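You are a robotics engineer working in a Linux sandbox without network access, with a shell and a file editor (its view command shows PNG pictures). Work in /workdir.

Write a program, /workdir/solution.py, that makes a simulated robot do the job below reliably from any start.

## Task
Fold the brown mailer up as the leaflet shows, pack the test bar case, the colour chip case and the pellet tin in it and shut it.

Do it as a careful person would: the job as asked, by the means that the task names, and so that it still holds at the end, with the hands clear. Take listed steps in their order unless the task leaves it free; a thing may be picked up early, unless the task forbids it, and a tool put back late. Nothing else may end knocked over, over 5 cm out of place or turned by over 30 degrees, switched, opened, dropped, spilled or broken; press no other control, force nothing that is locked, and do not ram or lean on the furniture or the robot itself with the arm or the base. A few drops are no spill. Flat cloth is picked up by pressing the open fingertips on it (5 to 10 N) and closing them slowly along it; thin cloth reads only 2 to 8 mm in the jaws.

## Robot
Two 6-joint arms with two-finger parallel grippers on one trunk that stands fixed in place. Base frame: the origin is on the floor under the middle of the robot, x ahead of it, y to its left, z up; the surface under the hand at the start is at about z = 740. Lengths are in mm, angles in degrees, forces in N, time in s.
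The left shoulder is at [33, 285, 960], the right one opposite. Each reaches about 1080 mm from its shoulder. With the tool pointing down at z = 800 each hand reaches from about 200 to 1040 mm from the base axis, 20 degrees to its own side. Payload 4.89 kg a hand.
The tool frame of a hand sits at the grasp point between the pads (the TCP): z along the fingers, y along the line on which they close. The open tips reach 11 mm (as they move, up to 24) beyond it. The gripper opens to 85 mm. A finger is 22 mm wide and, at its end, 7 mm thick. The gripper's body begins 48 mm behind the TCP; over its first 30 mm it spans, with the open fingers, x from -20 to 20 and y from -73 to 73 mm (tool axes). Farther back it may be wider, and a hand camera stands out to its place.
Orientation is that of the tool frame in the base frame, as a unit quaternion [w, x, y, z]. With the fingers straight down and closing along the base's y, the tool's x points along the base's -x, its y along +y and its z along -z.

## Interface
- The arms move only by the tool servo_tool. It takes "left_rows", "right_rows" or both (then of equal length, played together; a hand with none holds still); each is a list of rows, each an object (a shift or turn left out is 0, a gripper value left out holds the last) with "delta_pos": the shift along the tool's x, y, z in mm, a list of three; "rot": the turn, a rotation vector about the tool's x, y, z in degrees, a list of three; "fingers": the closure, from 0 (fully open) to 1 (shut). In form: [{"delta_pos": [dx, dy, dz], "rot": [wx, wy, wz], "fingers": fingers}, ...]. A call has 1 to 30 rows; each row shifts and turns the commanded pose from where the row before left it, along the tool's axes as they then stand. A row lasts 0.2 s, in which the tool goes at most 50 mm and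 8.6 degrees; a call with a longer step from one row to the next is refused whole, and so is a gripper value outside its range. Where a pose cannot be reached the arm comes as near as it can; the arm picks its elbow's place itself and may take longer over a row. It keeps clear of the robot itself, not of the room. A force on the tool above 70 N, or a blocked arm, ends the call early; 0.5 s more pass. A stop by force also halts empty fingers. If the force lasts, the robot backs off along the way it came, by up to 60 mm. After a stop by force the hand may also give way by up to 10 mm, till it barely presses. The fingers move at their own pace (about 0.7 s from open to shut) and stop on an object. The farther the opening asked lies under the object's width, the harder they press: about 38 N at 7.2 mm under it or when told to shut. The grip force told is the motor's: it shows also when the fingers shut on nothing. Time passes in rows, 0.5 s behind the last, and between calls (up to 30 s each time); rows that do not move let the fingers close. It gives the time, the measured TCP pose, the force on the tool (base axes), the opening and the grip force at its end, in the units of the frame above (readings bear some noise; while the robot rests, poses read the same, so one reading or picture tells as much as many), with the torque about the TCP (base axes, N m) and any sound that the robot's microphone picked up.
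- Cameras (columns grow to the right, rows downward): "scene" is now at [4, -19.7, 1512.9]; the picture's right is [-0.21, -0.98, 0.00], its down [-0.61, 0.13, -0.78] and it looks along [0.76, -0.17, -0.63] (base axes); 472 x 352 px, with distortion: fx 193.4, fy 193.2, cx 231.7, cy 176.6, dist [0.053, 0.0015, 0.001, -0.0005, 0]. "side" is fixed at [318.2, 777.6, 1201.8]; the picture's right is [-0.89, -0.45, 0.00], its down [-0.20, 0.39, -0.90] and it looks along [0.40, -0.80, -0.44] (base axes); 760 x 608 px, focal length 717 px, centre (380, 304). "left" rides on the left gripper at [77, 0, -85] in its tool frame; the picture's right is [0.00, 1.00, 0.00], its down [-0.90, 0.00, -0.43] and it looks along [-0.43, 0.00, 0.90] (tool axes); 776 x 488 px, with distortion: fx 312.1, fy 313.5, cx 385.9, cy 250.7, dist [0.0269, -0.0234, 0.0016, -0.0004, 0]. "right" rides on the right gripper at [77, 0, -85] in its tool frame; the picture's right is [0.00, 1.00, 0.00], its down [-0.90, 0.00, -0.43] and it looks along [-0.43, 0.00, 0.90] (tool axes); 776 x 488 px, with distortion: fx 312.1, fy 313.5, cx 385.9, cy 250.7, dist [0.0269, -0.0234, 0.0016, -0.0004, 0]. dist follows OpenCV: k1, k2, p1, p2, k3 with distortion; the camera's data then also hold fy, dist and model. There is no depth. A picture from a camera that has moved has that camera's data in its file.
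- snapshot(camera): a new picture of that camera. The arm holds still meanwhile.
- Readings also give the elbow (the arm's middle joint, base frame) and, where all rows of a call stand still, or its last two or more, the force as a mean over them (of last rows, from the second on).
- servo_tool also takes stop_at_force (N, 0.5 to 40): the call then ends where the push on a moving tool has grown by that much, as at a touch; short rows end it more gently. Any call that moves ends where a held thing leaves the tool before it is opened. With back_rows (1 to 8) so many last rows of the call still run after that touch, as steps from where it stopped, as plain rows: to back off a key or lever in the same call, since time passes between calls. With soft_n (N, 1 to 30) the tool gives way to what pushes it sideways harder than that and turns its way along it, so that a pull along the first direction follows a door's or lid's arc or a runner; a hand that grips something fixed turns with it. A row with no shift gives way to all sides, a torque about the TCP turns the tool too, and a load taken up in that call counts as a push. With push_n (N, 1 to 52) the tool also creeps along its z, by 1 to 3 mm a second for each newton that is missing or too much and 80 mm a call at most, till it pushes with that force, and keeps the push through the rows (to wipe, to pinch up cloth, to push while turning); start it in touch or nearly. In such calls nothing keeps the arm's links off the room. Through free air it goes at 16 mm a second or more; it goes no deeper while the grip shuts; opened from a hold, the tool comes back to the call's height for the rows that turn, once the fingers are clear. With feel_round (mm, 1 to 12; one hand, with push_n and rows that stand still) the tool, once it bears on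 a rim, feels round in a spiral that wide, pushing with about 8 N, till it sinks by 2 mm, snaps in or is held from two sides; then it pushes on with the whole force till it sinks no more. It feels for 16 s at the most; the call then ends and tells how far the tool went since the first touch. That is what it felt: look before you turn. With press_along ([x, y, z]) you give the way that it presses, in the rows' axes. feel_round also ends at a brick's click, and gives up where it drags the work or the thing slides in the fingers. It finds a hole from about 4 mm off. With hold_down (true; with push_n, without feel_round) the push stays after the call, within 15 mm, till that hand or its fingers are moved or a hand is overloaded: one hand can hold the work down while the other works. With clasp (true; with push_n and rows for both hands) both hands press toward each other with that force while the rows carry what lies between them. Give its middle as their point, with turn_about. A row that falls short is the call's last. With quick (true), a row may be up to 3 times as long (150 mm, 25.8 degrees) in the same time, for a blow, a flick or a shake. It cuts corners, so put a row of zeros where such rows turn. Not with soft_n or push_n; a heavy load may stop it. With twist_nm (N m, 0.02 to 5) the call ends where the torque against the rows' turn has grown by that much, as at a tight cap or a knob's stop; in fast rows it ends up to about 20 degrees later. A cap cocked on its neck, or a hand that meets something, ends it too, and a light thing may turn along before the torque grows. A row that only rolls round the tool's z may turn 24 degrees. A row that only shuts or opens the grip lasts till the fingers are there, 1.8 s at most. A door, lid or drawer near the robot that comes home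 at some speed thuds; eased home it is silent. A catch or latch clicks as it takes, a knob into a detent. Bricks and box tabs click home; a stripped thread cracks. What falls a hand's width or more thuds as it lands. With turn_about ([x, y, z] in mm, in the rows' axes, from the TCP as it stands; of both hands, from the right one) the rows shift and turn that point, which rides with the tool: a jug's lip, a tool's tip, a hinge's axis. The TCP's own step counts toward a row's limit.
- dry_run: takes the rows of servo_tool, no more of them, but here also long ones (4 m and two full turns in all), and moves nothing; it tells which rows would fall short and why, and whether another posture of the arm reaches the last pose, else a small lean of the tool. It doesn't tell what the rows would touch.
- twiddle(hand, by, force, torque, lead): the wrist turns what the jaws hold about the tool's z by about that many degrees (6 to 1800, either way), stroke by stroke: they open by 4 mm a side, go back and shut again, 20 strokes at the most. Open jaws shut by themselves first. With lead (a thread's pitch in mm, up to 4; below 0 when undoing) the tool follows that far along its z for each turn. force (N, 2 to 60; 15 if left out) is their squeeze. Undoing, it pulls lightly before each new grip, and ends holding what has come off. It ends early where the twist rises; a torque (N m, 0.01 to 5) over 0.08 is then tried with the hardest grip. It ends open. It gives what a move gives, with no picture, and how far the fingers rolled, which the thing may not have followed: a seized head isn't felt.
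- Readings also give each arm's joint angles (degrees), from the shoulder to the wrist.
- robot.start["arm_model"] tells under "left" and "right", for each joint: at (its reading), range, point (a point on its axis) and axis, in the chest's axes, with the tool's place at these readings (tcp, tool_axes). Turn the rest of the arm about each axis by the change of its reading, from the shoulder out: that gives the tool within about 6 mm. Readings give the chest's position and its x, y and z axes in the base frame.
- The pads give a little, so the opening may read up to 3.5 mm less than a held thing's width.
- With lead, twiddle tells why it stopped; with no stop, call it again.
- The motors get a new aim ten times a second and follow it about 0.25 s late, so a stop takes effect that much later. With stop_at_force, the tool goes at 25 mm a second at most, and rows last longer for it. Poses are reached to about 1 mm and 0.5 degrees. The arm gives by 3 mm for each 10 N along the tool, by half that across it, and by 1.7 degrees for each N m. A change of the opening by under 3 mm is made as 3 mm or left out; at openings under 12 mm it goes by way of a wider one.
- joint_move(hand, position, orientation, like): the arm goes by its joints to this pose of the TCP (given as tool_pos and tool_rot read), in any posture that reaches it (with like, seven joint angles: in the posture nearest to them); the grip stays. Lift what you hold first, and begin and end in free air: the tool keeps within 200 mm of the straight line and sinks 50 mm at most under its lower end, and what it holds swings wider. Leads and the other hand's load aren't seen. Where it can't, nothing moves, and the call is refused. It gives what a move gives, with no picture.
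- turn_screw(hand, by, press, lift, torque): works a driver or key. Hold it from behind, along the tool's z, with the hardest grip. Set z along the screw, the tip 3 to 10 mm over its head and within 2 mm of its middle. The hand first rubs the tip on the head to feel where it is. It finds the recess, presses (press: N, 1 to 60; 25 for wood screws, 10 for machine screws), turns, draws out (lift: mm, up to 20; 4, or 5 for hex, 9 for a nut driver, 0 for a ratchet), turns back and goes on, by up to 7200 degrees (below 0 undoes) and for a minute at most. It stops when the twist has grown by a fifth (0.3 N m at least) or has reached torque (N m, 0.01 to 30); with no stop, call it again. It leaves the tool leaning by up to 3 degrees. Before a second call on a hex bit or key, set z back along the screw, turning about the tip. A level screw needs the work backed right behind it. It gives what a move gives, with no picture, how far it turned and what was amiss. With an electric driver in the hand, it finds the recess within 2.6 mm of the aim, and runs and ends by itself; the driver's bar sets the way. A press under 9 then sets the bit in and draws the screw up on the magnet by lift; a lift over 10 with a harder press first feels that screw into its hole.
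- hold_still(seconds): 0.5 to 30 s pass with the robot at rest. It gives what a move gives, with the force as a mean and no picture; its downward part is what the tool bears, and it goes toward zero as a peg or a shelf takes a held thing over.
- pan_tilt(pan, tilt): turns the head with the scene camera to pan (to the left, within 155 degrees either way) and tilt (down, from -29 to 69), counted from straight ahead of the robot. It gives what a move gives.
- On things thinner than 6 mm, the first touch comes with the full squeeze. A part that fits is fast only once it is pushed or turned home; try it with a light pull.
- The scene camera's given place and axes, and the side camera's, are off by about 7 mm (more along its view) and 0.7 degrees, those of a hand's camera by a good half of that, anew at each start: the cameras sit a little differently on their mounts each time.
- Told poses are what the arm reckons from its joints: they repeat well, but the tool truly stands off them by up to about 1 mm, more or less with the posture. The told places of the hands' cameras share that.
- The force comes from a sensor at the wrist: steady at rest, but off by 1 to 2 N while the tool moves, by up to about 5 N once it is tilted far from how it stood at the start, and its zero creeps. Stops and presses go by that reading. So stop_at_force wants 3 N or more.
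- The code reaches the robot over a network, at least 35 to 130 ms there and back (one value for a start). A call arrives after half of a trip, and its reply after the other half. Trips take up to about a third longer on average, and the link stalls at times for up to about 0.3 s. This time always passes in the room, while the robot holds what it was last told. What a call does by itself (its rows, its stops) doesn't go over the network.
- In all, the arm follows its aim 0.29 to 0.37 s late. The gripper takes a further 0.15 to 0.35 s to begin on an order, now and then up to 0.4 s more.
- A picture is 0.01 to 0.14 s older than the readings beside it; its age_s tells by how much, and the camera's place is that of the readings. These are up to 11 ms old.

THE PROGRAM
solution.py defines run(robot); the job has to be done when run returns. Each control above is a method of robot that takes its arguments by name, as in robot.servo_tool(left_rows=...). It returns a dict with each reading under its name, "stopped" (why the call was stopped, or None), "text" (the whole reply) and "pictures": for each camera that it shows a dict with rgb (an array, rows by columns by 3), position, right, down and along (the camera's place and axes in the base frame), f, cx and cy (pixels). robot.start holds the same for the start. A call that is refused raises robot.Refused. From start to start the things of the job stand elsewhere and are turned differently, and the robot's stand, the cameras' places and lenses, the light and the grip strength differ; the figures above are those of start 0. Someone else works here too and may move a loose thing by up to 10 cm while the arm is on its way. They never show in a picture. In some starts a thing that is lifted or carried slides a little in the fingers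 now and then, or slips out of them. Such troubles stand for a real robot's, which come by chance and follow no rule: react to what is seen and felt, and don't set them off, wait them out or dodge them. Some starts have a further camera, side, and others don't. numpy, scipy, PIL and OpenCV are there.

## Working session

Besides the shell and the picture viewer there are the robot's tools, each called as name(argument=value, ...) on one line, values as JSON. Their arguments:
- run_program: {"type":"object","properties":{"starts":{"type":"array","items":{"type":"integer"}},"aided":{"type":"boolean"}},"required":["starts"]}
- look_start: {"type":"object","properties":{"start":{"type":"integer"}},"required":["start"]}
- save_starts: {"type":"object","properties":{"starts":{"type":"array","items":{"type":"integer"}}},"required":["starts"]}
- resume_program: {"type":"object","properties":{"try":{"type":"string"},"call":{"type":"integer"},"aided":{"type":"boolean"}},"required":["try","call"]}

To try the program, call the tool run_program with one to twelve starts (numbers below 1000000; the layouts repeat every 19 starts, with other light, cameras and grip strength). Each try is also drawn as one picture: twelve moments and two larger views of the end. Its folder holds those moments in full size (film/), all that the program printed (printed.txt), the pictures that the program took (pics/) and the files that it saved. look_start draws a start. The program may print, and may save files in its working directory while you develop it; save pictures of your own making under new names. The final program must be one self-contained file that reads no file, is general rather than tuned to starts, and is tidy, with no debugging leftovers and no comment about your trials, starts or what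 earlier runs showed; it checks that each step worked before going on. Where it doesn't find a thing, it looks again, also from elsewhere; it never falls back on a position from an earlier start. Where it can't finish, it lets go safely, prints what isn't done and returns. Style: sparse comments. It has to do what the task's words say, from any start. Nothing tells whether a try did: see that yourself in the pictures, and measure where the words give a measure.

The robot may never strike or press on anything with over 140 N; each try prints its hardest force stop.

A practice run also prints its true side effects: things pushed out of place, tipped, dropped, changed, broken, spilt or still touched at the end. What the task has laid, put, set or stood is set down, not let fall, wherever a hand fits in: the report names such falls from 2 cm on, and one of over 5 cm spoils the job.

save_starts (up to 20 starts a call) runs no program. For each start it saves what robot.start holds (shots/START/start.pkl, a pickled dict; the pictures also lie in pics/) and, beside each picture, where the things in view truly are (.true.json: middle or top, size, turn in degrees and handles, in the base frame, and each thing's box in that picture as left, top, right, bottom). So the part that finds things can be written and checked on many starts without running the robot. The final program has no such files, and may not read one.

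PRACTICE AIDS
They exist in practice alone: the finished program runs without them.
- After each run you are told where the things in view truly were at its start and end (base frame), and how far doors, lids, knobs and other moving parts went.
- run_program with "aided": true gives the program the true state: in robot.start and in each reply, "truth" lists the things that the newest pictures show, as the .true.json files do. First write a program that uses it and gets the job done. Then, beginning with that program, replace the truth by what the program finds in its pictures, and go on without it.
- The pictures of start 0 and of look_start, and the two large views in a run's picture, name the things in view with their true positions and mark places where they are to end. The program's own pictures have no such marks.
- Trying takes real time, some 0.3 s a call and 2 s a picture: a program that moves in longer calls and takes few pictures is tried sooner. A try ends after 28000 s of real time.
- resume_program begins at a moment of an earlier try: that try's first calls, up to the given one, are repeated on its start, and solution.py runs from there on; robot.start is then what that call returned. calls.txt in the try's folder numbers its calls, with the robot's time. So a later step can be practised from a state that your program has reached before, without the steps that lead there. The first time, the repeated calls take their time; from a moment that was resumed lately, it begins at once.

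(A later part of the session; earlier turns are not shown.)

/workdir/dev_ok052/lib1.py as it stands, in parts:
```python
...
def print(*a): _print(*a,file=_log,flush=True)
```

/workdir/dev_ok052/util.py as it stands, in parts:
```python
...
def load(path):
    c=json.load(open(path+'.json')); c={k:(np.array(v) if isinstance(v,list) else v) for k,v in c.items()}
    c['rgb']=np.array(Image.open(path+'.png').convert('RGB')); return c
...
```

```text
truly, parts that move: brown mailer right outer wall turns from 90 (shut) to 0 (open) degrees: -0 at the start, -0 to 90.4 on the way, 89.6 at the end; brown mailer right wall top turns from 90 (shut) to 0 (open) degrees: 0 at the start, -0.2 to 97.8 on the way, 92.2 at the end; brown mailer right inner wall turns from 90 (shut) to 0 (open) degrees: 0 at the start, 0 to 100.4 on the way, 87.1 at the end; brown mailer right front ear turns from 90 (shut) to 0 (open) degrees: -0 at the start, -61.2 to 153 on the way, 89.5 at the end; brown mailer right back ear turns from 90 (shut) to 0 (open) degrees: 0 at the start, -50.2 to 149.3 on the way, 89.5 at the end; brown mailer front wall turns from 90 (shut) to 0 (open) degrees: 0 at the start, 0 to 155.8 on the way, 89.2 at the end; brown mailer back wall turns from 90 (shut) to 0 (open) degrees: -0 at the start, -0 to 153.8 on the way, 91.2 at the end; brown mailer right lid wing turns from 90 (shut) to 0 (open) degrees: 0 at the start, -10 to 151.9 on the way, 89 at the end
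pack the pellet tin: the pellet tin was not gripped squarely
The mailer is folded, packed and shut.

start 124: the program ran to its end; ended at 1094 s after 450 calls; force stops 0; side effects: none; picture: runs/063_start124/film.png
truly, at the start (base frame, mm): brown mailer middle [499.0, 25.0, 741.0], turned -99.0 degrees; test bar case middle [789.0, 173.0, 749.0], turned 94.0 degrees; brown mailer inside top [503.0, 24.0, 743.0], turned -99.0 degrees; colour chip case middle [566.0, 374.0, 748.0], turned 85.0 degrees; pellet tin middle [780.0, -221.0, 749.0], turned 53.0 degrees; brown mailer right back ear middle [566.0, -107.0, 741.0], turned to 0.0 degrees (shut 90.0, open 0.0); brown mailer right outer wall middle [479.0, -104.0, 741.0], turned to -0.0 degrees (shut 90.0, open 0.0); brown mailer right wall top middle [474.0, -138.0, 741.0], turned to 0.0 degrees (shut 90.0, open 0.0); brown mailer right inner wall middle [469.0, -172.0, 741.0], turned to 0.0 degrees (shut 90.0, open 0.0); brown mailer right lid wing middle [655.0, -111.0, 741.0], turned to 0.0 degrees (shut 90.0, open 0.0); brown mailer back wall middle [586.0, 11.0, 741.0], turned to -0.0 degrees (shut 90.0, open 0.0); brown mailer right front ear middle [395.0, -81.0, 741.0], turned to -0.0 degrees (shut 90.0, open 0.0); brown mailer lid middle [672.0, -2.0, 741.0], turned to -0.0 degrees (shut 90.0, open 0.0); brown mailer front wall middle [412.0, 38.0, 741.0], turned to 0.0 degrees (shut 90.0, open 0.0); brown mailer tuck flap middle [753.0, -15.0, 741.0], turned to -0.0 degrees (shut 90.0, open 0.0); brown mailer left back ear middle [603.0, 130.0, 741.0], turned to 0.0 degrees (shut 90.0, open 0.0)
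truly, at the end (base frame, mm): brown mailer middle [551.0, 2.0, 741.0], turned -91.0 degrees; test bar case middle [554.0, 55.0, 752.0], turned 180.0 degrees; brown mailer inside top [555.0, 2.0, 743.0], turned -91.0 degrees; colour chip case middle [554.0, -48.0, 751.0], turned -2.0 degrees; pellet tin middle [551.0, 7.0, 752.0], turned 12.0 degrees; brown mailer right wall top middle [549.0, -93.0, 804.0], turned to 90.9 degrees (shut 90.0, open 0.0); brown mailer left wall top middle [553.0, 97.0, 804.0], turned to 92.8 degrees (shut 90.0, open 0.0); brown mailer right lid wing middle [550.0, -86.0, 779.0], turned to 89.0 degrees (shut 90.0, open 0.0); brown mailer right back ear middle [580.0, -94.0, 771.0], turned to 89.5 degrees (shut 90.0, open 0.0); brown mailer left lid wing middle [554.0, 89.0, 779.0], turned to 90.2 degrees (shut 90.0, open 0.0); brown mailer left back ear middle [584.0, 96.0, 771.0], turned to 89.5 degrees (shut 90.0, open 0.0); brown mailer right outer wall middle [549.0, -97.0, 773.0], turned to 89.6 degrees (shut 90.0, open 0.0); brown mailer left outer wall middle [553.0, 100.0, 773.0], turned to 89.6 degrees (shut 90.0, open 0.0); brown mailer right inner wall middle [549.0, -90.0, 773.0], turned to 88.4 degrees (shut 90.0, open 0.0); brown mailer left inner wall middle [553.0, 93.0, 773.0], turned to 86.5 degrees (shut 90.0, open 0.0); brown mailer right front ear middle [517.0, -93.0, 772.0], turned to 89.5 degrees (shut 90.0, open 0.0)
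truly, parts that move: brown mailer right back ear turns from 90 (shut) to 0 (open) degrees: 0 at the start, -49.9 to 151.8 on the way, 89.5 at the end; brown mailer right outer wall turns from 90 (shut) to 0 (open) degrees: -0 at the start, -0 to 90.4 on the way, 89.6 at the end; brown mailer right wall top turns from 90 (shut) to 0 (open) degrees: 0 at the start, -0.2 to 94.7 on the way, 90.9 at the end; brown mailer right inner wall turns from 90 (shut) to 0 (open) degrees: 0 at the start, 0 to 109.3 on the way, 88.4 at the end; brown mailer right lid wing turns from 90 (shut) to 0 (open) degrees: 0 at the start, -11.1 to 151.5 on the way, 89 at the end; brown mailer back wall turns from 90 (shut) to 0 (open) degrees: -0 at the start, -0 to 153.7 on the way, 91.2 at the end; brown mailer right front ear turns from 90 (shut) to 0 (open) degrees: -0 at the start, -63.2 to 146.2 on the way, 89.5 at the end; brown mailer lid turns from 90 (shut) to 0 (open) degrees: -0 at the start, -4.5 to 91.2 on the way, 91.2 at the end
pack the test bar case: stopped in row 11 (left hand): the held thing left the tool; the commanded pose is now the measured one
pack the pellet tin: stopped in row 2 (right hand): the held thing left the tool; the commanded pose is now the measured one
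The mailer is folded, packed and shut.
```

View /workdir/runs/063_start121/film.png

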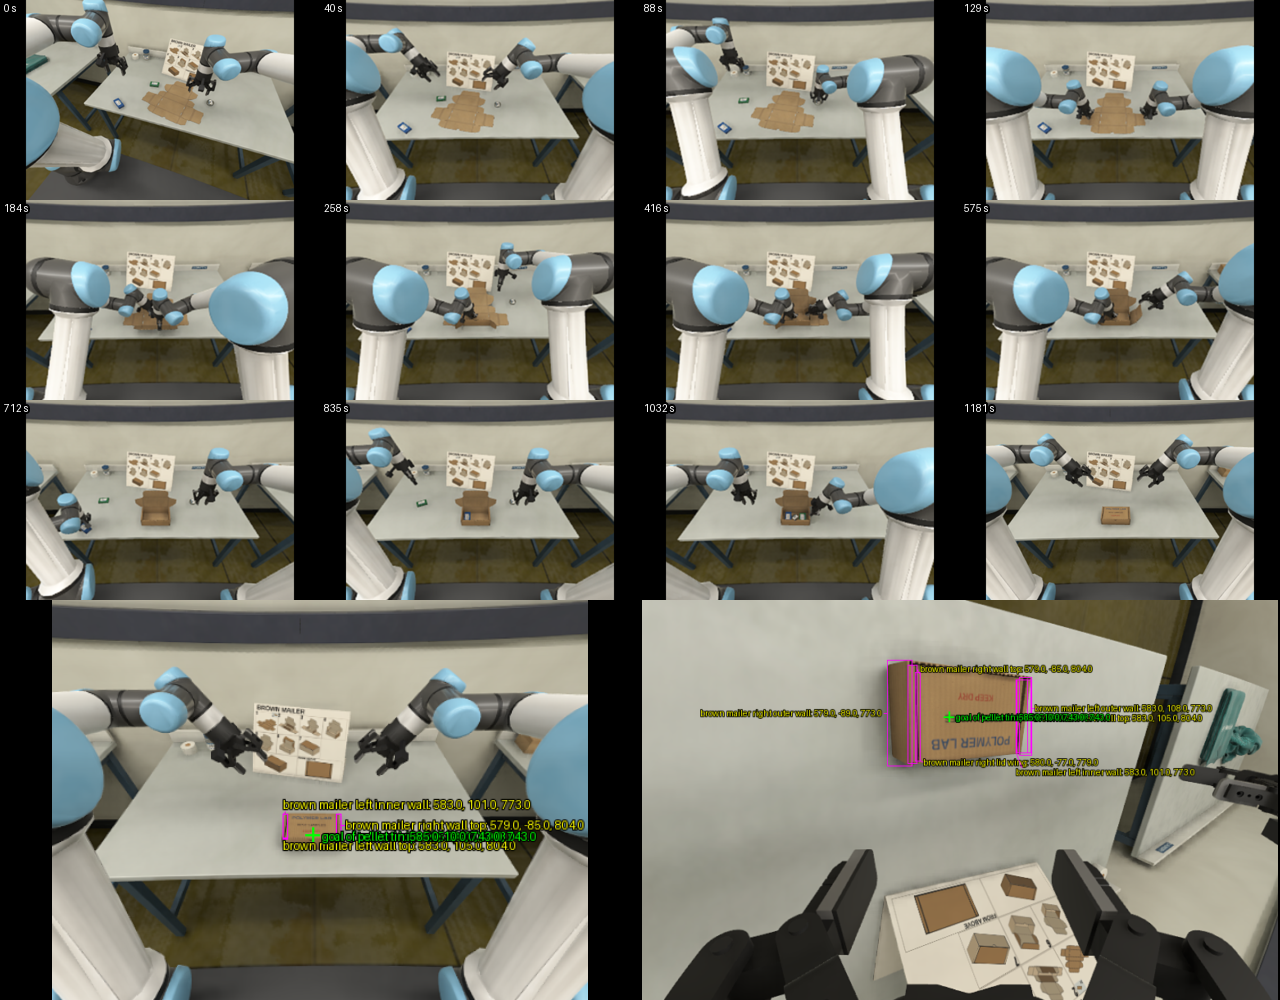

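```bash
cd /workdir; ls runs/063_start120 runs/063_start120/film; ls runs/063_start120/pics | grep png | sed -n '60,100p' | tr '\n' ' '; head -3 runs/063_start120/calls.txt
```

```text
runs/063_start120:
calls.txt
film
film.png
pics
printed.txt
solution.py

runs/063_start120/film:
00_0s.png
01_39s.png
02_83s.png
03_119s.png
04_177s.png
05_255s.png
06_397s.png
07_553s.png
08_686s.png
09_804s.png
10_992s.png
11_1108s.png
377_left.png 379_left.png 380_right.png 383_left.png 385_left.png 404_right.png 406_left.png 407_right.png 410_right.png 412_right.png 428_left.png 430_left.png 436_left.png 445_left.png 448_right.png 454_right.png 463_right.png 468_left.png 474_left.png 482_right.png 491_right.png 498_right.png 514_left.png 515_right.png 1 1.3 s pan_tilt
2 4.0 s servo_tool
3 4.0 s snapshot
```

```bash
cd /workdir && python3 - <<'E'
import glob,json,os,re
for r in ('063_start120','063_start123'):
    print(r)
    for f in sorted(glob.glob(f'runs/{r}/pics/*.json'),key=lambda f:int(os.path.basename(f).split('_')[0]))[-42:-6]:
        j=json.load(open(f)); print(os.path.basename(f)[:-5],[round(x) for x in j['position']],end='; ')
    print()
E
```

```text
063_start120
224_right [614, -229, 1098]; 233_left [618, 231, 1099]; 243_left [618, 230, 1099]; 259_left [618, 234, 1100]; 267_right [614, -227, 1099]; 284_right [612, -229, 1099]; 302_right [614, -228, 1099]; 310_left [618, 231, 1100]; 329_left [619, 233, 1099]; 333_left [621, 231, 1100]; 334_right [613, -229, 1098]; 337_left [720, 461, 1109]; 339_left [694, 380, 912]; 349_left [619, 232, 1099]; 350_right [612, -229, 1099]; 354_left [720, 460, 1107]; 356_left [731, 494, 1107]; 358_left [770, 420, 910]; 377_left [619, 22, 1108]; 379_left [617, 231, 1100]; 380_right [612, -229, 1099]; 383_left [732, 385, 1106]; 385_left [801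, 429, 907]; 404_right [618, -18, 1106]; 406_left [618, 231, 1099]; 407_right [613, -228, 1098]; 410_right [729, -300, 1108]; 412_right [781, -302, 923]; 428_left [615, 4, 1106]; 430_left [616, 65, 1106]; 436_left [617, 232, 1100]; 445_left [621, 66, 1108]; 448_right [614, -56, 1107]; 454_right [610, -226, 1098]; 463_right [615, -57, 1107]; 468_left [625, 232, 1100]; 
063_start123
212_right [539, -225, 1099]; 221_left [561, 233, 1099]; 231_left [559, 231, 1100]; 247_left [559, 234, 1100]; 255_right [538, -228, 1098]; 272_right [536, -228, 1099]; 290_right [538, -225, 1098]; 298_left [561, 234, 1098]; 316_left [560, 230, 1100]; 320_left [560, 231, 1099]; 321_right [538, -228, 1099]; 324_left [561, 385, 1107]; 326_left [490, 361, 910]; 345_left [552, 22, 1107]; 347_left [559, 232, 1100]; 348_right [540, -227, 1099]; 351_left [730, 358, 1107]; 353_left [714, 274, 908]; 372_right [551, -18, 1107]; 374_left [559, 232, 1099]; 375_right [538, -226, 1099]; 379_right [556, -402, 1107]; 381_right [498, -398, 923]; 391_left [559, 233, 1100]; 392_right [538, -226, 1099]; 395_right [554, -402, 1107]; 397_right [608, -475, 1107]; 399_right [552, -468, 923]; 415_left [548, 7, 1107]; 417_left [558, 62, 1108]; 424_left [561, 231, 1100]; 432_left [556, 61, 1108]; 435_right [548, -56, 1106]; 441_right [535, -226, 1100]; 450_right [550, -54, 1108]; 455_left [560, 234, 1099]; 
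```

run_program(starts=[125,126,127,128,129,130,131], aided=false)

```text
start 125: the program ran to its end; ended at 1070 s after 430 calls; force stops 0; side effects: none; picture: runs/064_start125/film.png
truly, at the start (base frame, mm): brown mailer middle [700.0, -6.0, 741.0], turned -33.0 degrees; test bar case middle [592.0, 323.0, 749.0], turned -139.0 degrees; brown mailer inside top [702.0, -3.0, 743.0], turned -33.0 degrees; colour chip case middle [777.0, 376.0, 748.0], turned 120.0 degrees; pellet tin middle [608.0, -422.0, 749.0], turned -77.0 degrees; brown mailer right front ear middle [752.0, -145.0, 741.0], turned to -0.0 degrees (shut 90.0, open 0.0); brown mailer front wall middle [651.0, -80.0, 741.0], turned to 0.0 degrees (shut 90.0, open 0.0); brown mailer right wall top middle [837.0, -97.0, 741.0], turned to 0.0 degrees (shut 90.0, open 0.0); brown mailer right outer wall middle [808.0, -78.0, 741.0], turned to -0.0 degrees (shut 90.0, open 0.0); brown mailer right inner wall middle [866.0, -116.0, 741.0], turned to 0.0 degrees (shut 90.0, open 0.0); brown mailer left lid wing middle [704.0, 200.0, 741.0], turned to 0.0 degrees (shut 90.0, open 0.0); brown mailer left front ear middle [552.0, -13.0, 741.0], turned to -0.0 degrees (shut 90.0, open 0.0); brown mailer left back ear middle [647.0, 132.0, 741.0], turned to 0.0 degrees (shut 90.0, open 0.0); brown mailer right back ear middle [847.0, 0.0, 741.0], turned to 0.0 degrees (shut 90.0, open 0.0); brown mailer tuck flap middle [841.0, 208.0, 741.0], turned to -0.0 degrees (shut 90.0, open 0.0)
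truly, at the end (base frame, mm): brown mailer middle [580.0, -3.0, 741.0], turned -88.0 degrees; test bar case middle [582.0, 50.0, 752.0], turned -178.0 degrees; brown mailer inside top [584.0, -3.0, 743.0], turned -88.0 degrees; colour chip case middle [585.0, -54.0, 751.0], turned -179.0 degrees; pellet tin middle [581.0, -2.0, 752.0], turned -122.0 degrees; brown mailer right wall top middle [584.0, -98.0, 804.0], turned to 91.4 degrees (shut 90.0, open 0.0); brown mailer left wall top middle [577.0, 92.0, 804.0], turned to 92.5 degrees (shut 90.0, open 0.0); brown mailer right lid wing middle [584.0, -90.0, 779.0], turned to 89.0 degrees (shut 90.0, open 0.0); brown mailer right back ear middle [614.0, -97.0, 771.0], turned to 89.5 degrees (shut 90.0, open 0.0); brown mailer left lid wing middle [578.0, 84.0, 779.0], turned to 89.4 degrees (shut 90.0, open 0.0); brown mailer right outer wall middle [584.0, -101.0, 773.0], turned to 89.6 degrees (shut 90.0, open 0.0); brown mailer left back ear middle [608.0, 93.0, 771.0], turned to 89.5 degrees (shut 90.0, open 0.0); brown mailer left outer wall middle [577.0, 96.0, 773.0], turned to 89.6 degrees (shut 90.0, open 0.0); brown mailer right inner wall middle [583.0, -94.0, 773.0], turned to 87.9 degrees (shut 90.0, open 0.0); brown mailer left inner wall middle [577.0, 88.0, 773.0], turned to 86.8 degrees (shut 90.0, open 0.0); brown mailer right front ear middle [552.0, -99.0, 772.0], turned to 89.5 degrees (shut 90.0, open 0.0)
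truly, parts that move: brown mailer right front ear turns from 90 (shut) to 0 (open) degrees: -0 at the start, -63.3 to 150.6 on the way, 89.5 at the end; brown mailer front wall turns from 90 (shut) to 0 (open) degrees: 0 at the start, 0 to 156.4 on the way, 89.2 at the end; brown mailer right wall top turns from 90 (shut) to 0 (open) degrees: 0 at the start, -0.3 to 94.4 on the way, 91.4 at the end; brown mailer right outer wall turns from 90 (shut) to 0 (open) degrees: -0 at the start, -0 to 90.4 on the way, 89.6 at the end; brown mailer right inner wall turns from 90 (shut) to 0 (open) degrees: 0 at the start, 0 to 109.7 on the way, 87.9 at the end; brown mailer left lid wing turns from 90 (shut) to 0 (open) degrees: 0 at the start, 0 to 153.9 on the way, 89.4 at the end; brown mailer left front ear turns from 90 (shut) to 0 (open) degrees: -0 at the start, -63.3 to 151.6 on the way, 89.5 at the end; brown mailer left back ear turns from 90 (shut) to 0 (open) degrees: 0 at the start, -47.5 to 152.5 on the way, 89.5 at the end
The mailer is folded, packed and shut.

start 126: the program ran to its end; ended at 1174 s after 463 calls; force stops 0; side effects: none; picture: runs/064_start126/film.png
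truly, at the start (base frame, mm): brown mailer middle [705.0, -36.0, 741.0], turned -104.0 degrees; test bar case middle [814.0, 381.0, 749.0], turned 67.0 degrees; brown mailer inside top [709.0, -37.0, 743.0], turned -104.0 degrees; colour chip case middle [954.0, 141.0, 748.0], turned -139.0 degrees; pellet tin middle [790.0, -315.0, 749.0], turned 8.0 degrees; brown mailer right wall top middle [666.0, -196.0, 741.0], turned to 0.0 degrees (shut 90.0, open 0.0); brown mailer right inner wall middle [658.0, -230.0, 741.0], turned to 0.0 degrees (shut 90.0, open 0.0); brown mailer right outer wall middle [674.0, -163.0, 741.0], turned to -0.0 degrees (shut 90.0, open 0.0); brown mailer right back ear middle [761.0, -173.0, 741.0], turned to 0.0 degrees (shut 90.0, open 0.0); brown mailer right front ear middle [592.0, -132.0, 741.0], turned to -0.0 degrees (shut 90.0, open 0.0); brown mailer left inner wall middle [752.0, 157.0, 741.0], turned to 0.0 degrees (shut 90.0, open 0.0); brown mailer right lid wing middle [849.0, -185.0, 741.0], turned to 0.0 degrees (shut 90.0, open 0.0); brown mailer back wall middle [791.0, -57.0, 741.0], turned to -0.0 degrees (shut 90.0, open 0.0); brown mailer front wall middle [620.0, -16.0, 741.0], turned to 0.0 degrees (shut 90.0, open 0.0); brown mailer left wall top middle [744.0, 124.0, 741.0], turned to 0.0 degrees (shut 90.0, open 0.0); brown mailer left front ear middle [649.0, 101.0, 741.0], turned to -0.0 degrees (shut 90.0, open 0.0)
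truly, at the end (base frame, mm): brown mailer middle [641.0, -2.0, 741.0], turned -90.0 degrees; test bar case middle [644.0, 52.0, 752.0], turned 1.0 degrees; brown mailer inside top [645.0, -2.0, 743.0], turned -90.0 degrees; colour chip case middle [644.0, -51.0, 751.0], turned 178.0 degrees; pellet tin middle [639.0, 3.0, 752.0], turned -56.0 degrees; brown mailer right wall top middle [640.0, -97.0, 805.0], turned to 89.7 degrees (shut 90.0, open 0.0); brown mailer left wall top middle [641.0, 93.0, 804.0], turned to 92.2 degrees (shut 90.0, open 0.0); brown mailer right lid wing middle [641.0, -89.0, 779.0], turned to 89.0 degrees (shut 90.0, open 0.0); brown mailer right back ear middle [671.0, -97.0, 771.0], turned to 89.5 degrees (shut 90.0, open 0.0); brown mailer right outer wall middle [640.0, -100.0, 773.0], turned to 89.6 degrees (shut 90.0, open 0.0); brown mailer left lid wing middle [642.0, 86.0, 779.0], turned to 89.0 degrees (shut 90.0, open 0.0); brown mailer left back ear middle [672.0, 93.0, 771.0], turned to 89.5 degrees (shut 90.0, open 0.0); brown mailer right inner wall middle [640.0, -93.0, 774.0], turned to 89.6 degrees (shut 90.0, open 0.0); brown mailer left outer wall middle [641.0, 97.0, 773.0], turned to 89.6 degrees (shut 90.0, open 0.0); brown mailer left inner wall middle [641.0, 90.0, 773.0], turned to 87.2 degrees (shut 90.0, open 0.0); brown mailer right front ear middle [608.0, -97.0, 772.0], turned to 89.5 degrees (shut 90.0, open 0.0)
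truly, parts that move: brown mailer right wall top turns from 90 (shut) to 0 (open) degrees: 0 at the start, -0.2 to 96.6 on the way, 89.7 at the end; brown mailer right inner wall turns from 90 (shut) to 0 (open) degrees: 0 at the start, 0 to 110.4 on the way, 89.6 at the end; brown mailer right outer wall turns from 90 (shut) to 0 (open) degrees: -0 at the start, -0 to 90.4 on the way, 89.6 at the end; brown mailer right back ear turns from 90 (shut) to 0 (open) degrees: 0 at the start, -50.6 to 147.5 on the way, 89.5 at the end; brown mailer right front ear turns from 90 (shut) to 0 (open) degrees: -0 at the start, -53.9 to 152.5 on the way, 89.5 at the end; brown mailer left inner wall turns from 90 (shut) to 0 (open) degrees: 0 at the start, 0 to 108.1 on the way, 87.2 at the end; brown mailer right lid wing turns from 90 (shut) to 0 (open) degrees: 0 at the start, -10.4 to 151 on the way, 89 at the end; brown mailer back wall turns from 90 (shut) to 0 (open) degrees: -0 at the start, -0 to 153.9 on the way, 91.2 at the end
pack the pellet tin: stopped in row 9 (right hand): the held thing left the tool; the commanded pose is now the measured one
The mailer is folded, packed and shut.

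start 127: the program ran to its end; ended at 1110 s after 431 calls; force stops 0; side effects: none; picture: runs/064_start127/film.png
truly, at the start (base frame, mm): brown mailer middle [659.0, -92.0, 741.0], turned -73.0 degrees; test bar case middle [763.0, 204.0, 749.0], turned -150.0 degrees; brown mailer inside top [663.0, -91.0, 743.0], turned -73.0 degrees; colour chip case middle [602.0, 282.0, 748.0], turned -134.0 degrees; pellet tin middle [715.0, -385.0, 749.0], turned -168.0 degrees; brown mailer right front ear middle [611.0, -232.0, 741.0], turned to -0.0 degrees (shut 90.0, open 0.0); brown mailer right inner wall middle [717.0, -283.0, 741.0], turned to 0.0 degrees (shut 90.0, open 0.0); brown mailer right wall top middle [707.0, -250.0, 741.0], turned to 0.0 degrees (shut 90.0, open 0.0); brown mailer right outer wall middle [697.0, -216.0, 741.0], turned to -0.0 degrees (shut 90.0, open 0.0); brown mailer left inner wall middle [600.0, 98.0, 741.0], turned to 0.0 degrees (shut 90.0, open 0.0); brown mailer front wall middle [575.0, -118.0, 741.0], turned to 0.0 degrees (shut 90.0, open 0.0); brown mailer left wall top middle [610.0, 65.0, 741.0], turned to 0.0 degrees (shut 90.0, open 0.0); brown mailer left back ear middle [706.0, 48.0, 741.0], turned to 0.0 degrees (shut 90.0, open 0.0); brown mailer left lid wing middle [793.0, 65.0, 741.0], turned to 0.0 degrees (shut 90.0, open 0.0); brown mailer right back ear middle [777.0, -181.0, 741.0], turned to 0.0 degrees (shut 90.0, open 0.0); brown mailer left outer wall middle [620.0, 32.0, 741.0], turned to -0.0 degrees (shut 90.0, open 0.0)
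truly, at the end (base frame, mm): brown mailer middle [626.0, -12.0, 741.0], turned -87.0 degrees; test bar case middle [626.0, 41.0, 752.0], turned -175.0 degrees; brown mailer inside top [630.0, -12.0, 743.0], turned -87.0 degrees; colour chip case middle [632.0, -62.0, 751.0], turned -178.0 degrees; pellet tin middle [627.0, -8.0, 752.0], turned 147.0 degrees; brown mailer right wall top middle [632.0, -107.0, 804.0], turned to 91.9 degrees (shut 90.0, open 0.0); brown mailer left wall top middle [621.0, 83.0, 804.0], turned to 92.2 degrees (shut 90.0, open 0.0); brown mailer right lid wing middle [632.0, -99.0, 779.0], turned to 89.0 degrees (shut 90.0, open 0.0); brown mailer right back ear middle [662.0, -105.0, 771.0], turned to 89.5 degrees (shut 90.0, open 0.0); brown mailer left lid wing middle [622.0, 75.0, 779.0], turned to 89.9 degrees (shut 90.0, open 0.0); brown mailer right outer wall middle [632.0, -110.0, 773.0], turned to 89.6 degrees (shut 90.0, open 0.0); brown mailer left back ear middle [652.0, 85.0, 771.0], turned to 89.5 degrees (shut 90.0, open 0.0); brown mailer left outer wall middle [621.0, 86.0, 773.0], turned to 89.6 degrees (shut 90.0, open 0.0); brown mailer right inner wall middle [631.0, -103.0, 773.0], turned to 87.4 degrees (shut 90.0, open 0.0); brown mailer left inner wall middle [621.0, 79.0, 773.0], turned to 87.1 degrees (shut 90.0, open 0.0); brown mailer right front ear middle [600.0, -109.0, 772.0], turned to 89.5 degrees (shut 90.0, open 0.0)
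truly, parts that move: brown mailer right front ear turns from 90 (shut) to 0 (open) degrees: -0 at the start, -62 to 150.1 on the way, 89.5 at the end; brown mailer right inner wall turns from 90 (shut) to 0 (open) degrees: 0 at the start, 0 to 102.3 on the way, 87.4 at the end; brown mailer right wall top turns from 90 (shut) to 0 (open) degrees: 0 at the start, -0.3 to 94.5 on the way, 91.9 at the end; brown mailer right outer wall turns from 90 (shut) to 0 (open) degrees: -0 at the start, -0 to 90.4 on the way, 89.6 at the end; brown mailer left inner wall turns from 90 (shut) to 0 (open) degrees: 0 at the start, 0 to 109.8 on the way, 87.1 at the end; brown mailer front wall turns from 90 (shut) to 0 (open) degrees: 0 at the start, 0 to 156 on the way, 89.2 at the end; brown mailer left wall top turns from 90 (shut) to 0 (open) degrees: 0 at the start, -1.5 to 98.2 on the way, 92.2 at the end; brown mailer left back ear turns from 90 (shut) to 0 (open) degrees: 0 at the start, -47.8 to 150.4 on the way, 89.5 at the end
make room beside the pellet tin: the pellet tin was not gripped squarely
The mailer is folded, packed and shut.

start 128: the program ran to its end; ended at 1132 s after 460 calls; force stops 0; side effects: none; picture: runs/064_start128/film.png
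truly, at the start (base frame, mm): brown mailer middle [706.0, 8.0, 741.0], turned -116.0 degrees; test bar case middle [727.0, 291.0, 749.0], turned -134.0 degrees; brown mailer inside top [710.0, 6.0, 743.0], turned -116.0 degrees; colour chip case middle [853.0, 309.0, 748.0], turned -54.0 degrees; pellet tin middle [692.0, -309.0, 749.0], turned -132.0 degrees; brown mailer right inner wall middle [620.0, -172.0, 741.0], turned to 0.0 degrees (shut 90.0, open 0.0); brown mailer right wall top middle [634.0, -141.0, 741.0], turned to 0.0 degrees (shut 90.0, open 0.0); brown mailer right outer wall middle [650.0, -109.0, 741.0], turned to -0.0 degrees (shut 90.0, open 0.0); brown mailer right front ear middle [576.0, -63.0, 741.0], turned to -0.0 degrees (shut 90.0, open 0.0); brown mailer left inner wall middle [793.0, 187.0, 741.0], turned to 0.0 degrees (shut 90.0, open 0.0); brown mailer left front ear middle [680.0, 153.0, 741.0], turned to -0.0 degrees (shut 90.0, open 0.0); brown mailer right back ear middle [732.0, -138.0, 741.0], turned to 0.0 degrees (shut 90.0, open 0.0); brown mailer left wall top middle [778.0, 156.0, 741.0], turned to 0.0 degrees (shut 90.0, open 0.0); brown mailer left outer wall middle [763.0, 125.0, 741.0], turned to -0.0 degrees (shut 90.0, open 0.0); brown mailer right lid wing middle [816.0, -168.0, 741.0], turned to 0.0 degrees (shut 90.0, open 0.0); brown mailer front wall middle [627.0, 46.0, 741.0], turned to 0.0 degrees (shut 90.0, open 0.0)
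truly, at the end (base frame, mm): brown mailer middle [641.0, 0.0, 741.0], turned -93.0 degrees; test bar case middle [647.0, 53.0, 752.0], turned 179.0 degrees; brown mailer inside top [645.0, 0.0, 743.0], turned -93.0 degrees; colour chip case middle [641.0, -49.0, 751.0], turned -3.0 degrees; pellet tin middle [641.0, 4.0, 752.0], turned -176.0 degrees; brown mailer left wall top middle [645.0, 95.0, 805.0], turned to 90.2 degrees (shut 90.0, open 0.0); brown mailer right wall top middle [636.0, -95.0, 804.0], turned to 93.0 degrees (shut 90.0, open 0.0); brown mailer right lid wing middle [638.0, -87.0, 779.0], turned to 89.0 degrees (shut 90.0, open 0.0); brown mailer left lid wing middle [646.0, 88.0, 779.0], turned to 89.1 degrees (shut 90.0, open 0.0); brown mailer right back ear middle [667.0, -96.0, 771.0], turned to 89.5 degrees (shut 90.0, open 0.0); brown mailer left back ear middle [676.0, 94.0, 771.0], turned to 89.5 degrees (shut 90.0, open 0.0); brown mailer right outer wall middle [636.0, -98.0, 773.0], turned to 89.6 degrees (shut 90.0, open 0.0); brown mailer left outer wall middle [645.0, 99.0, 773.0], turned to 89.6 degrees (shut 90.0, open 0.0); brown mailer left inner wall middle [645.0, 92.0, 774.0], turned to 89.1 degrees (shut 90.0, open 0.0); brown mailer right inner wall middle [637.0, -91.0, 773.0], turned to 86.4 degrees (shut 90.0, open 0.0); brown mailer left front ear middle [613.0, 97.0, 772.0], turned to 89.5 degrees (shut 90.0, open 0.0)
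truly, parts that move: brown mailer right inner wall turns from 90 (shut) to 0 (open) degrees: 0 at the start, 0 to 103 on the way, 86.4 at the end; brown mailer right wall top turns from 90 (shut) to 0 (open) degrees: 0 at the start, -0.2 to 95.8 on the way, 93 at the end; brown mailer right outer wall turns from 90 (shut) to 0 (open) degrees: -0 at the start, -0 to 90.4 on the way, 89.6 at the end; brown mailer right front ear turns from 90 (shut) to 0 (open) degrees: -0 at the start, -63.9 to 148.2 on the way, 89.5 at the end; brown mailer left inner wall turns from 90 (shut) to 0 (open) degrees: 0 at the start, 0 to 110 on the way, 89.1 at the end; brown mailer left front ear turns from 90 (shut) to 0 (open) degrees: -0 at the start, -63.9 to 152.1 on the way, 89.5 at the end; brown mailer right back ear turns from 90 (shut) to 0 (open) degrees: 0 at the start, -42.8 to 146.7 on the way, 89.5 at the end; brown mailer left wall top turns from 90 (shut) to 0 (open) degrees: 0 at the start, -1.5 to 98.6 on the way, 90.2 at the end
The mailer is folded, packed and shut.

start 129: the program ran to its end; ended at 1182 s after 512 calls; force stops 0; side effects: none; picture: runs/064_start129/film.png
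truly, at the start (base frame, mm): brown mailer middle [829.0, -73.0, 741.0], turned 50.0 degrees; test bar case middle [802.0, 292.0, 749.0], turned -46.0 degrees; brown mailer inside top [826.0, -70.0, 743.0], turned 50.0 degrees; colour chip case middle [599.0, 282.0, 748.0], turned 46.0 degrees; pellet tin middle [780.0, -471.0, 749.0], turned -166.0 degrees; brown mailer tuck flap middle [633.0, 94.0, 741.0], turned to -0.0 degrees (shut 90.0, open 0.0); brown mailer right lid wing middle [767.0, 125.0, 741.0], turned to 0.0 degrees (shut 90.0, open 0.0); brown mailer lid middle [696.0, 40.0, 741.0], turned to -0.0 degrees (shut 90.0, open 0.0); brown mailer left inner wall middle [701.0, -224.0, 741.0], turned to 0.0 degrees (shut 90.0, open 0.0); brown mailer right back ear middle [841.0, 75.0, 741.0], turned to 0.0 degrees (shut 90.0, open 0.0); brown mailer left lid wing middle [625.0, -44.0, 741.0], turned to 0.0 degrees (shut 90.0, open 0.0); brown mailer back wall middle [762.0, -16.0, 741.0], turned to -0.0 degrees (shut 90.0, open 0.0); brown mailer left wall top middle [723.0, -198.0, 741.0], turned to 0.0 degrees (shut 90.0, open 0.0); brown mailer left front ear middle [818.0, -220.0, 741.0], turned to -0.0 degrees (shut 90.0, open 0.0); brown mailer left outer wall middle [745.0, -172.0, 741.0], turned to -0.0 degrees (shut 90.0, open 0.0); brown mailer left back ear middle [686.0, -108.0, 741.0], turned to 0.0 degrees (shut 90.0, open 0.0)
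truly, at the end (base frame, mm): brown mailer middle [641.0, -1.0, 741.0], turned -90.0 degrees; test bar case middle [644.0, 51.0, 752.0], turned 2.0 degrees; brown mailer inside top [645.0, -1.0, 743.0], turned -90.0 degrees; colour chip case middle [644.0, -50.0, 751.0], turned 1.0 degrees; pellet tin middle [642.0, 1.0, 752.0], turned 102.0 degrees; brown mailer right wall top middle [642.0, -96.0, 805.0], turned to 90.3 degrees (shut 90.0, open 0.0); brown mailer left wall top middle [640.0, 94.0, 804.0], turned to 93.0 degrees (shut 90.0, open 0.0); brown mailer right lid wing middle [642.0, -88.0, 779.0], turned to 89.0 degrees (shut 90.0, open 0.0); brown mailer left lid wing middle [641.0, 87.0, 779.0], turned to 89.0 degrees (shut 90.0, open 0.0); brown mailer right back ear middle [672.0, -96.0, 771.0], turned to 89.5 degrees (shut 90.0, open 0.0); brown mailer left back ear middle [671.0, 95.0, 771.0], turned to 89.5 degrees (shut 90.0, open 0.0); brown mailer right outer wall middle [642.0, -99.0, 773.0], turned to 89.6 degrees (shut 90.0, open 0.0); brown mailer left outer wall middle [640.0, 98.0, 773.0], turned to 89.6 degrees (shut 90.0, open 0.0); brown mailer right inner wall middle [642.0, -92.0, 773.0], turned to 89.1 degrees (shut 90.0, open 0.0); brown mailer left inner wall middle [640.0, 91.0, 773.0], turned to 86.3 degrees (shut 90.0, open 0.0); brown mailer right front ear middle [610.0, -96.0, 772.0], turned to 89.5 degrees (shut 90.0, open 0.0)
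truly, parts that move: brown mailer tuck flap turns from 90 (shut) to 0 (open) degrees: -0 at the start, -0.1 to 115.7 on the way, 88.4 at the end; brown mailer right lid wing turns from 90 (shut) to 0 (open) degrees: 0 at the start, -11 to 152.6 on the way, 89 at the end; brown mailer lid turns from 90 (shut) to 0 (open) degrees: -0 at the start, -4.5 to 91.2 on the way, 91.2 at the end; brown mailer left inner wall turns from 90 (shut) to 0 (open) degrees: 0 at the start, 0 to 101.2 on the way, 86.3 at the end; brown mailer right back ear turns from 90 (shut) to 0 (open) degrees: 0 at the start, -51.7 to 149.5 on the way, 89.5 at the end; brown mailer left lid wing turns from 90 (shut) to 0 (open) degrees: 0 at the start, -0.1 to 153.2 on the way, 89 at the end; brown mailer back wall turns from 90 (shut) to 0 (open) degrees: -0 at the start, -0 to 154.2 on the way, 91.2 at the end; brown mailer left wall top turns from 90 (shut) to 0 (open) degrees: 0 at the start, -1.5 to 98.6 on the way, 93 at the end
pack the pellet tin: stopped in row 4 (right hand): the held thing left the tool; the commanded pose is now the measured one
pack the pellet tin: the pellet tin slipped out
The mailer is folded, packed and shut.

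start 130: the program ran to its end; ended at 1131 s after 462 calls; force stops 0; side effects: none; picture: runs/064_start130/film.png
truly, at the start (base frame, mm): brown mailer middle [746.0, -75.0, 741.0], turned -80.0 degrees; test bar case middle [827.0, 257.0, 749.0], turned 159.0 degrees; brown mailer inside top [750.0, -74.0, 743.0], turned -80.0 degrees; colour chip case middle [638.0, 304.0, 748.0], turned 90.0 degrees; pellet tin middle [703.0, -449.0, 749.0], turned -30.0 degrees; brown mailer right front ear middle [682.0, -208.0, 741.0], turned to -0.0 degrees (shut 90.0, open 0.0); brown mailer front wall middle [660.0, -90.0, 741.0], turned to 0.0 degrees (shut 90.0, open 0.0); brown mailer left inner wall middle [711.0, 121.0, 741.0], turned to 0.0 degrees (shut 90.0, open 0.0); brown mailer right outer wall middle [769.0, -203.0, 741.0], turned to -0.0 degrees (shut 90.0, open 0.0); brown mailer left front ear middle [640.0, 28.0, 741.0], turned to -0.0 degrees (shut 90.0, open 0.0); brown mailer right wall top middle [775.0, -237.0, 741.0], turned to 0.0 degrees (shut 90.0, open 0.0); brown mailer right inner wall middle [781.0, -271.0, 741.0], turned to 0.0 degrees (shut 90.0, open 0.0); brown mailer left wall top middle [717.0, 88.0, 741.0], turned to 0.0 degrees (shut 90.0, open 0.0); brown mailer left outer wall middle [724.0, 53.0, 741.0], turned to -0.0 degrees (shut 90.0, open 0.0)
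truly, at the end (base frame, mm): brown mailer middle [640.0, 0.0, 741.0], turned -90.0 degrees; test bar case middle [642.0, 53.0, 752.0], turned -178.0 degrees; brown mailer inside top [644.0, 0.0, 743.0], turned -90.0 degrees; colour chip case middle [642.0, -49.0, 751.0], turned 179.0 degrees; pellet tin middle [639.0, 5.0, 752.0], turned -101.0 degrees; brown mailer right wall top middle [640.0, -95.0, 805.0], turned to 88.3 degrees (shut 90.0, open 0.0); brown mailer left wall top middle [639.0, 95.0, 804.0], turned to 93.2 degrees (shut 90.0, open 0.0); brown mailer right lid wing middle [641.0, -87.0, 779.0], turned to 89.1 degrees (shut 90.0, open 0.0); brown mailer left lid wing middle [640.0, 87.0, 779.0], turned to 89.0 degrees (shut 90.0, open 0.0); brown mailer left back ear middle [670.0, 95.0, 771.0], turned to 89.5 degrees (shut 90.0, open 0.0); brown mailer right back ear middle [671.0, -95.0, 771.0], turned to 89.5 degrees (shut 90.0, open 0.0); brown mailer right outer wall middle [640.0, -98.0, 773.0], turned to 89.6 degrees (shut 90.0, open 0.0); brown mailer left outer wall middle [639.0, 99.0, 773.0], turned to 89.6 degrees (shut 90.0, open 0.0); brown mailer right inner wall middle [640.0, -91.0, 774.0], turned to 91.1 degrees (shut 90.0, open 0.0); brown mailer left inner wall middle [639.0, 91.0, 773.0], turned to 86.1 degrees (shut 90.0, open 0.0); brown mailer right front ear middle [608.0, -95.0, 772.0], turned to 89.5 degrees (shut 90.0, open 0.0)
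truly, parts that move: brown mailer right front ear turns from 90 (shut) to 0 (open) degrees: -0 at the start, -59.9 to 150 on the way, 89.5 at the end; brown mailer front wall turns from 90 (shut) to 0 (open) degrees: 0 at the start, 0 to 155.4 on the way, 89.2 at the end; brown mailer left inner wall turns from 90 (shut) to 0 (open) degrees: 0 at the start, 0 to 101.7 on the way, 86.1 at the end; brown mailer right outer wall turns from 90 (shut) to 0 (open) degrees: -0 at the start, -0 to 90.4 on the way, 89.6 at the end; brown mailer left front ear turns from 90 (shut) to 0 (open) degrees: -0 at the start, -59.9 to 153.1 on the way, 89.5 at the end; brown mailer right wall top turns from 90 (shut) to 0 (open) degrees: 0 at the start, -0.3 to 98 on the way, 88.3 at the end; brown mailer right inner wall turns from 90 (shut) to 0 (open) degrees: 0 at the start, 0 to 109.4 on the way, 91.1 at the end; brown mailer left wall top turns from 90 (shut) to 0 (open) degrees: 0 at the start, -1.4 to 98.8 on the way, 93.2 at the end
pack the pellet tin: stopped in row 12 (right hand): the held thing left the tool; the commanded pose is now the measured one
The mailer is folded, packed and shut.

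start 131: the program ran to its end; ended at 1065 s after 427 calls; force stops 0; side effects: none; picture: runs/064_start131/film.png
truly, at the start (base frame, mm): brown mailer middle [692.0, 96.0, 741.0], turned -87.0 degrees; test bar case middle [657.0, 530.0, 749.0], turned -84.0 degrees; brown mailer inside top [696.0, 96.0, 743.0], turned -87.0 degrees; colour chip case middle [756.0, 425.0, 748.0], turned -138.0 degrees; pellet tin middle [627.0, -189.0, 749.0], turned 15.0 degrees; brown mailer left inner wall middle [680.0, 295.0, 741.0], turned to 0.0 degrees (shut 90.0, open 0.0); brown mailer left wall top middle [682.0, 261.0, 741.0], turned to 0.0 degrees (shut 90.0, open 0.0); brown mailer left outer wall middle [684.0, 226.0, 741.0], turned to -0.0 degrees (shut 90.0, open 0.0); brown mailer right front ear middle [613.0, -29.0, 741.0], turned to -0.0 degrees (shut 90.0, open 0.0); brown mailer left front ear middle [598.0, 211.0, 741.0], turned to -0.0 degrees (shut 90.0, open 0.0); brown mailer left back ear middle [771.0, 221.0, 741.0], turned to 0.0 degrees (shut 90.0, open 0.0); brown mailer right inner wall middle [704.0, -103.0, 741.0], turned to 0.0 degrees (shut 90.0, open 0.0); brown mailer right wall top middle [702.0, -68.0, 741.0], turned to 0.0 degrees (shut 90.0, open 0.0); brown mailer right outer wall middle [700.0, -34.0, 741.0], turned to -0.0 degrees (shut 90.0, open 0.0); brown mailer left lid wing middle [860.0, 216.0, 741.0], turned to 0.0 degrees (shut 90.0, open 0.0); brown mailer front wall middle [604.0, 91.0, 741.0], turned to 0.0 degrees (shut 90.0, open 0.0)
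truly, at the end (base frame, mm): brown mailer middle [627.0, 2.0, 741.0], turned -89.0 degrees; test bar case middle [629.0, 53.0, 752.0], turned 3.0 degrees; brown mailer inside top [631.0, 2.0, 743.0], turned -89.0 degrees; colour chip case middle [631.0, -49.0, 751.0], turned -179.0 degrees; pellet tin middle [627.0, 4.0, 752.0], turned -28.0 degrees; brown mailer right wall top middle [629.0, -93.0, 805.0], turned to 89.8 degrees (shut 90.0, open 0.0); brown mailer left wall top middle [625.0, 97.0, 804.0], turned to 92.1 degrees (shut 90.0, open 0.0); brown mailer right lid wing middle [629.0, -85.0, 779.0], turned to 89.0 degrees (shut 90.0, open 0.0); brown mailer left lid wing middle [626.0, 89.0, 779.0], turned to 89.0 degrees (shut 90.0, open 0.0); brown mailer right back ear middle [659.0, -92.0, 771.0], turned to 89.5 degrees (shut 90.0, open 0.0); brown mailer left back ear middle [656.0, 98.0, 771.0], turned to 89.5 degrees (shut 90.0, open 0.0); brown mailer right outer wall middle [629.0, -96.0, 773.0], turned to 89.6 degrees (shut 90.0, open 0.0); brown mailer left outer wall middle [625.0, 101.0, 773.0], turned to 89.6 degrees (shut 90.0, open 0.0); brown mailer right inner wall middle [629.0, -89.0, 774.0], turned to 89.6 degrees (shut 90.0, open 0.0); brown mailer left inner wall middle [625.0, 93.0, 773.0], turned to 87.2 degrees (shut 90.0, open 0.0); brown mailer right front ear middle [597.0, -94.0, 772.0], turned to 89.5 degrees (shut 90.0, open 0.0)
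truly, parts that move: brown mailer left inner wall turns from 90 (shut) to 0 (open) degrees: 0 at the start, 0 to 108.9 on the way, 87.2 at the end; brown mailer left wall top turns from 90 (shut) to 0 (open) degrees: 0 at the start, -1.5 to 98.1 on the way, 92.1 at the end; brown mailer left outer wall turns from 90 (shut) to 0 (open) degrees: -0 at the start, -0 to 90.4 on the way, 89.6 at the end; brown mailer right front ear turns from 90 (shut) to 0 (open) degrees: -0 at the start, -63.7 to 148.4 on the way, 89.5 at the end; brown mailer left front ear turns from 90 (shut) to 0 (open) degrees: -0 at the start, -63.7 to 150.5 on the way, 89.5 at the end; brown mailer left back ear turns from 90 (shut) to 0 (open) degrees: 0 at the start, -42.9 to 148.5 on the way, 89.5 at the end; brown mailer right inner wall turns from 90 (shut) to 0 (open) degrees: 0 at the start, 0 to 109.6 on the way, 89.6 at the end; brown mailer right wall top turns from 90 (shut) to 0 (open) degrees: 0 at the start, -0.2 to 92.7 on the way, 89.8 at the end
The mailer is folded, packed and shut.
```

```bash
cd /workdir && cmp solution.py runs/064_start131/solution.py && cmp solution.py runs/063_start113/solution.py && echo same; grep -nE 'open\(|pickle|truth|imread|\.load\(|sleep' solution.py; grep -nE '^\s*#' solution.py | cut -c1-150; wc -l solution.py; grep -cE 'left the tool|slipped out' runs/06[34]_*/printed.txt | grep -v ':0'; python3 - <<'E'
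import glob
from PIL import Image, ImageDraw
R=sorted(glob.glob('runs/063_*')+glob.glob('runs/064_*'))
S=Image.new('RGB',(5*256,4*160))
for i,r in enumerate(R):
    im=Image.open(r+'/film.png').crop((640,600,1280,1000)).resize((256,160))
    ImageDraw.Draw(im).text((3,3),r[-3:],fill='red'); S.paste(im,(i%5*256,i//5*160))
S.save('tmp/ends_063_064.png')
E
```

```text
same
172:            # Card that touches both fingers counts as held, and its leaving them is no mishap.
467:        # Thin strips go, for the labels of the other things have a blue band.
475:    # What the case covers both at its foot and at its top is its footprint.
591:# A step goes at it a little harder or differently with the number of its attempt.
594:# Places on small panels, where a fingertip has the best hold for sliding the blank.
826:            # Leaning toward its camera keeps the back of the hand off the open lid.
955:        # The fingertips creep on the card, so it follows them only in part.
1171:            # A wall that is rolled but not locked may have sprung outward.
1175:        # The tabs drag on the floor from here on, so the finger slides up the wall as it pushes.
1179:        # A hard pinch brings the tabs over their slots; only a light one lets the wall slide down into them.
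1227:        # Only on the diagonal do the fingers find room round the tin.
1264:                # So near the mailer there is no room for the open hand.
1343:            # Angles of the lid and the tuck, bent so far that the tuck passes behind the front wall.
1398 solution.py
runs/063_start115/printed.txt:1
runs/063_start116/printed.txt:1
runs/063_start121/printed.txt:3
runs/063_start124/printed.txt:2
runs/064_start126/printed.txt:1
runs/064_start129/printed.txt:2
runs/064_start130/printed.txt:1
```

View /workdir/tmp/ends_063_064.png

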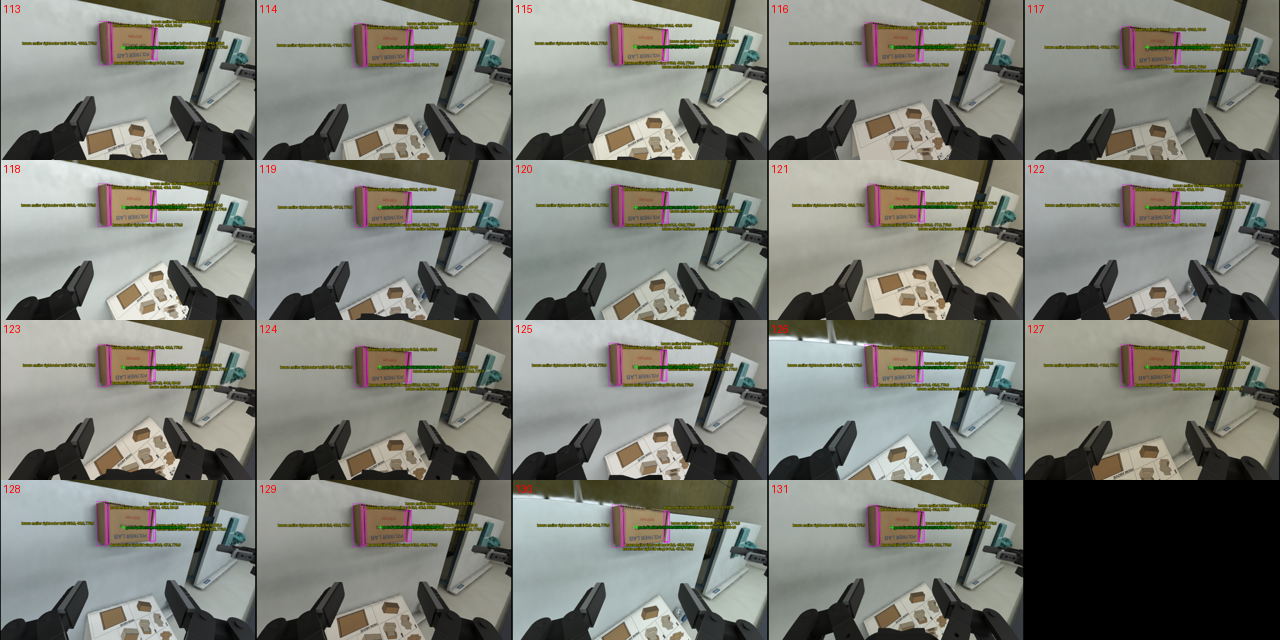

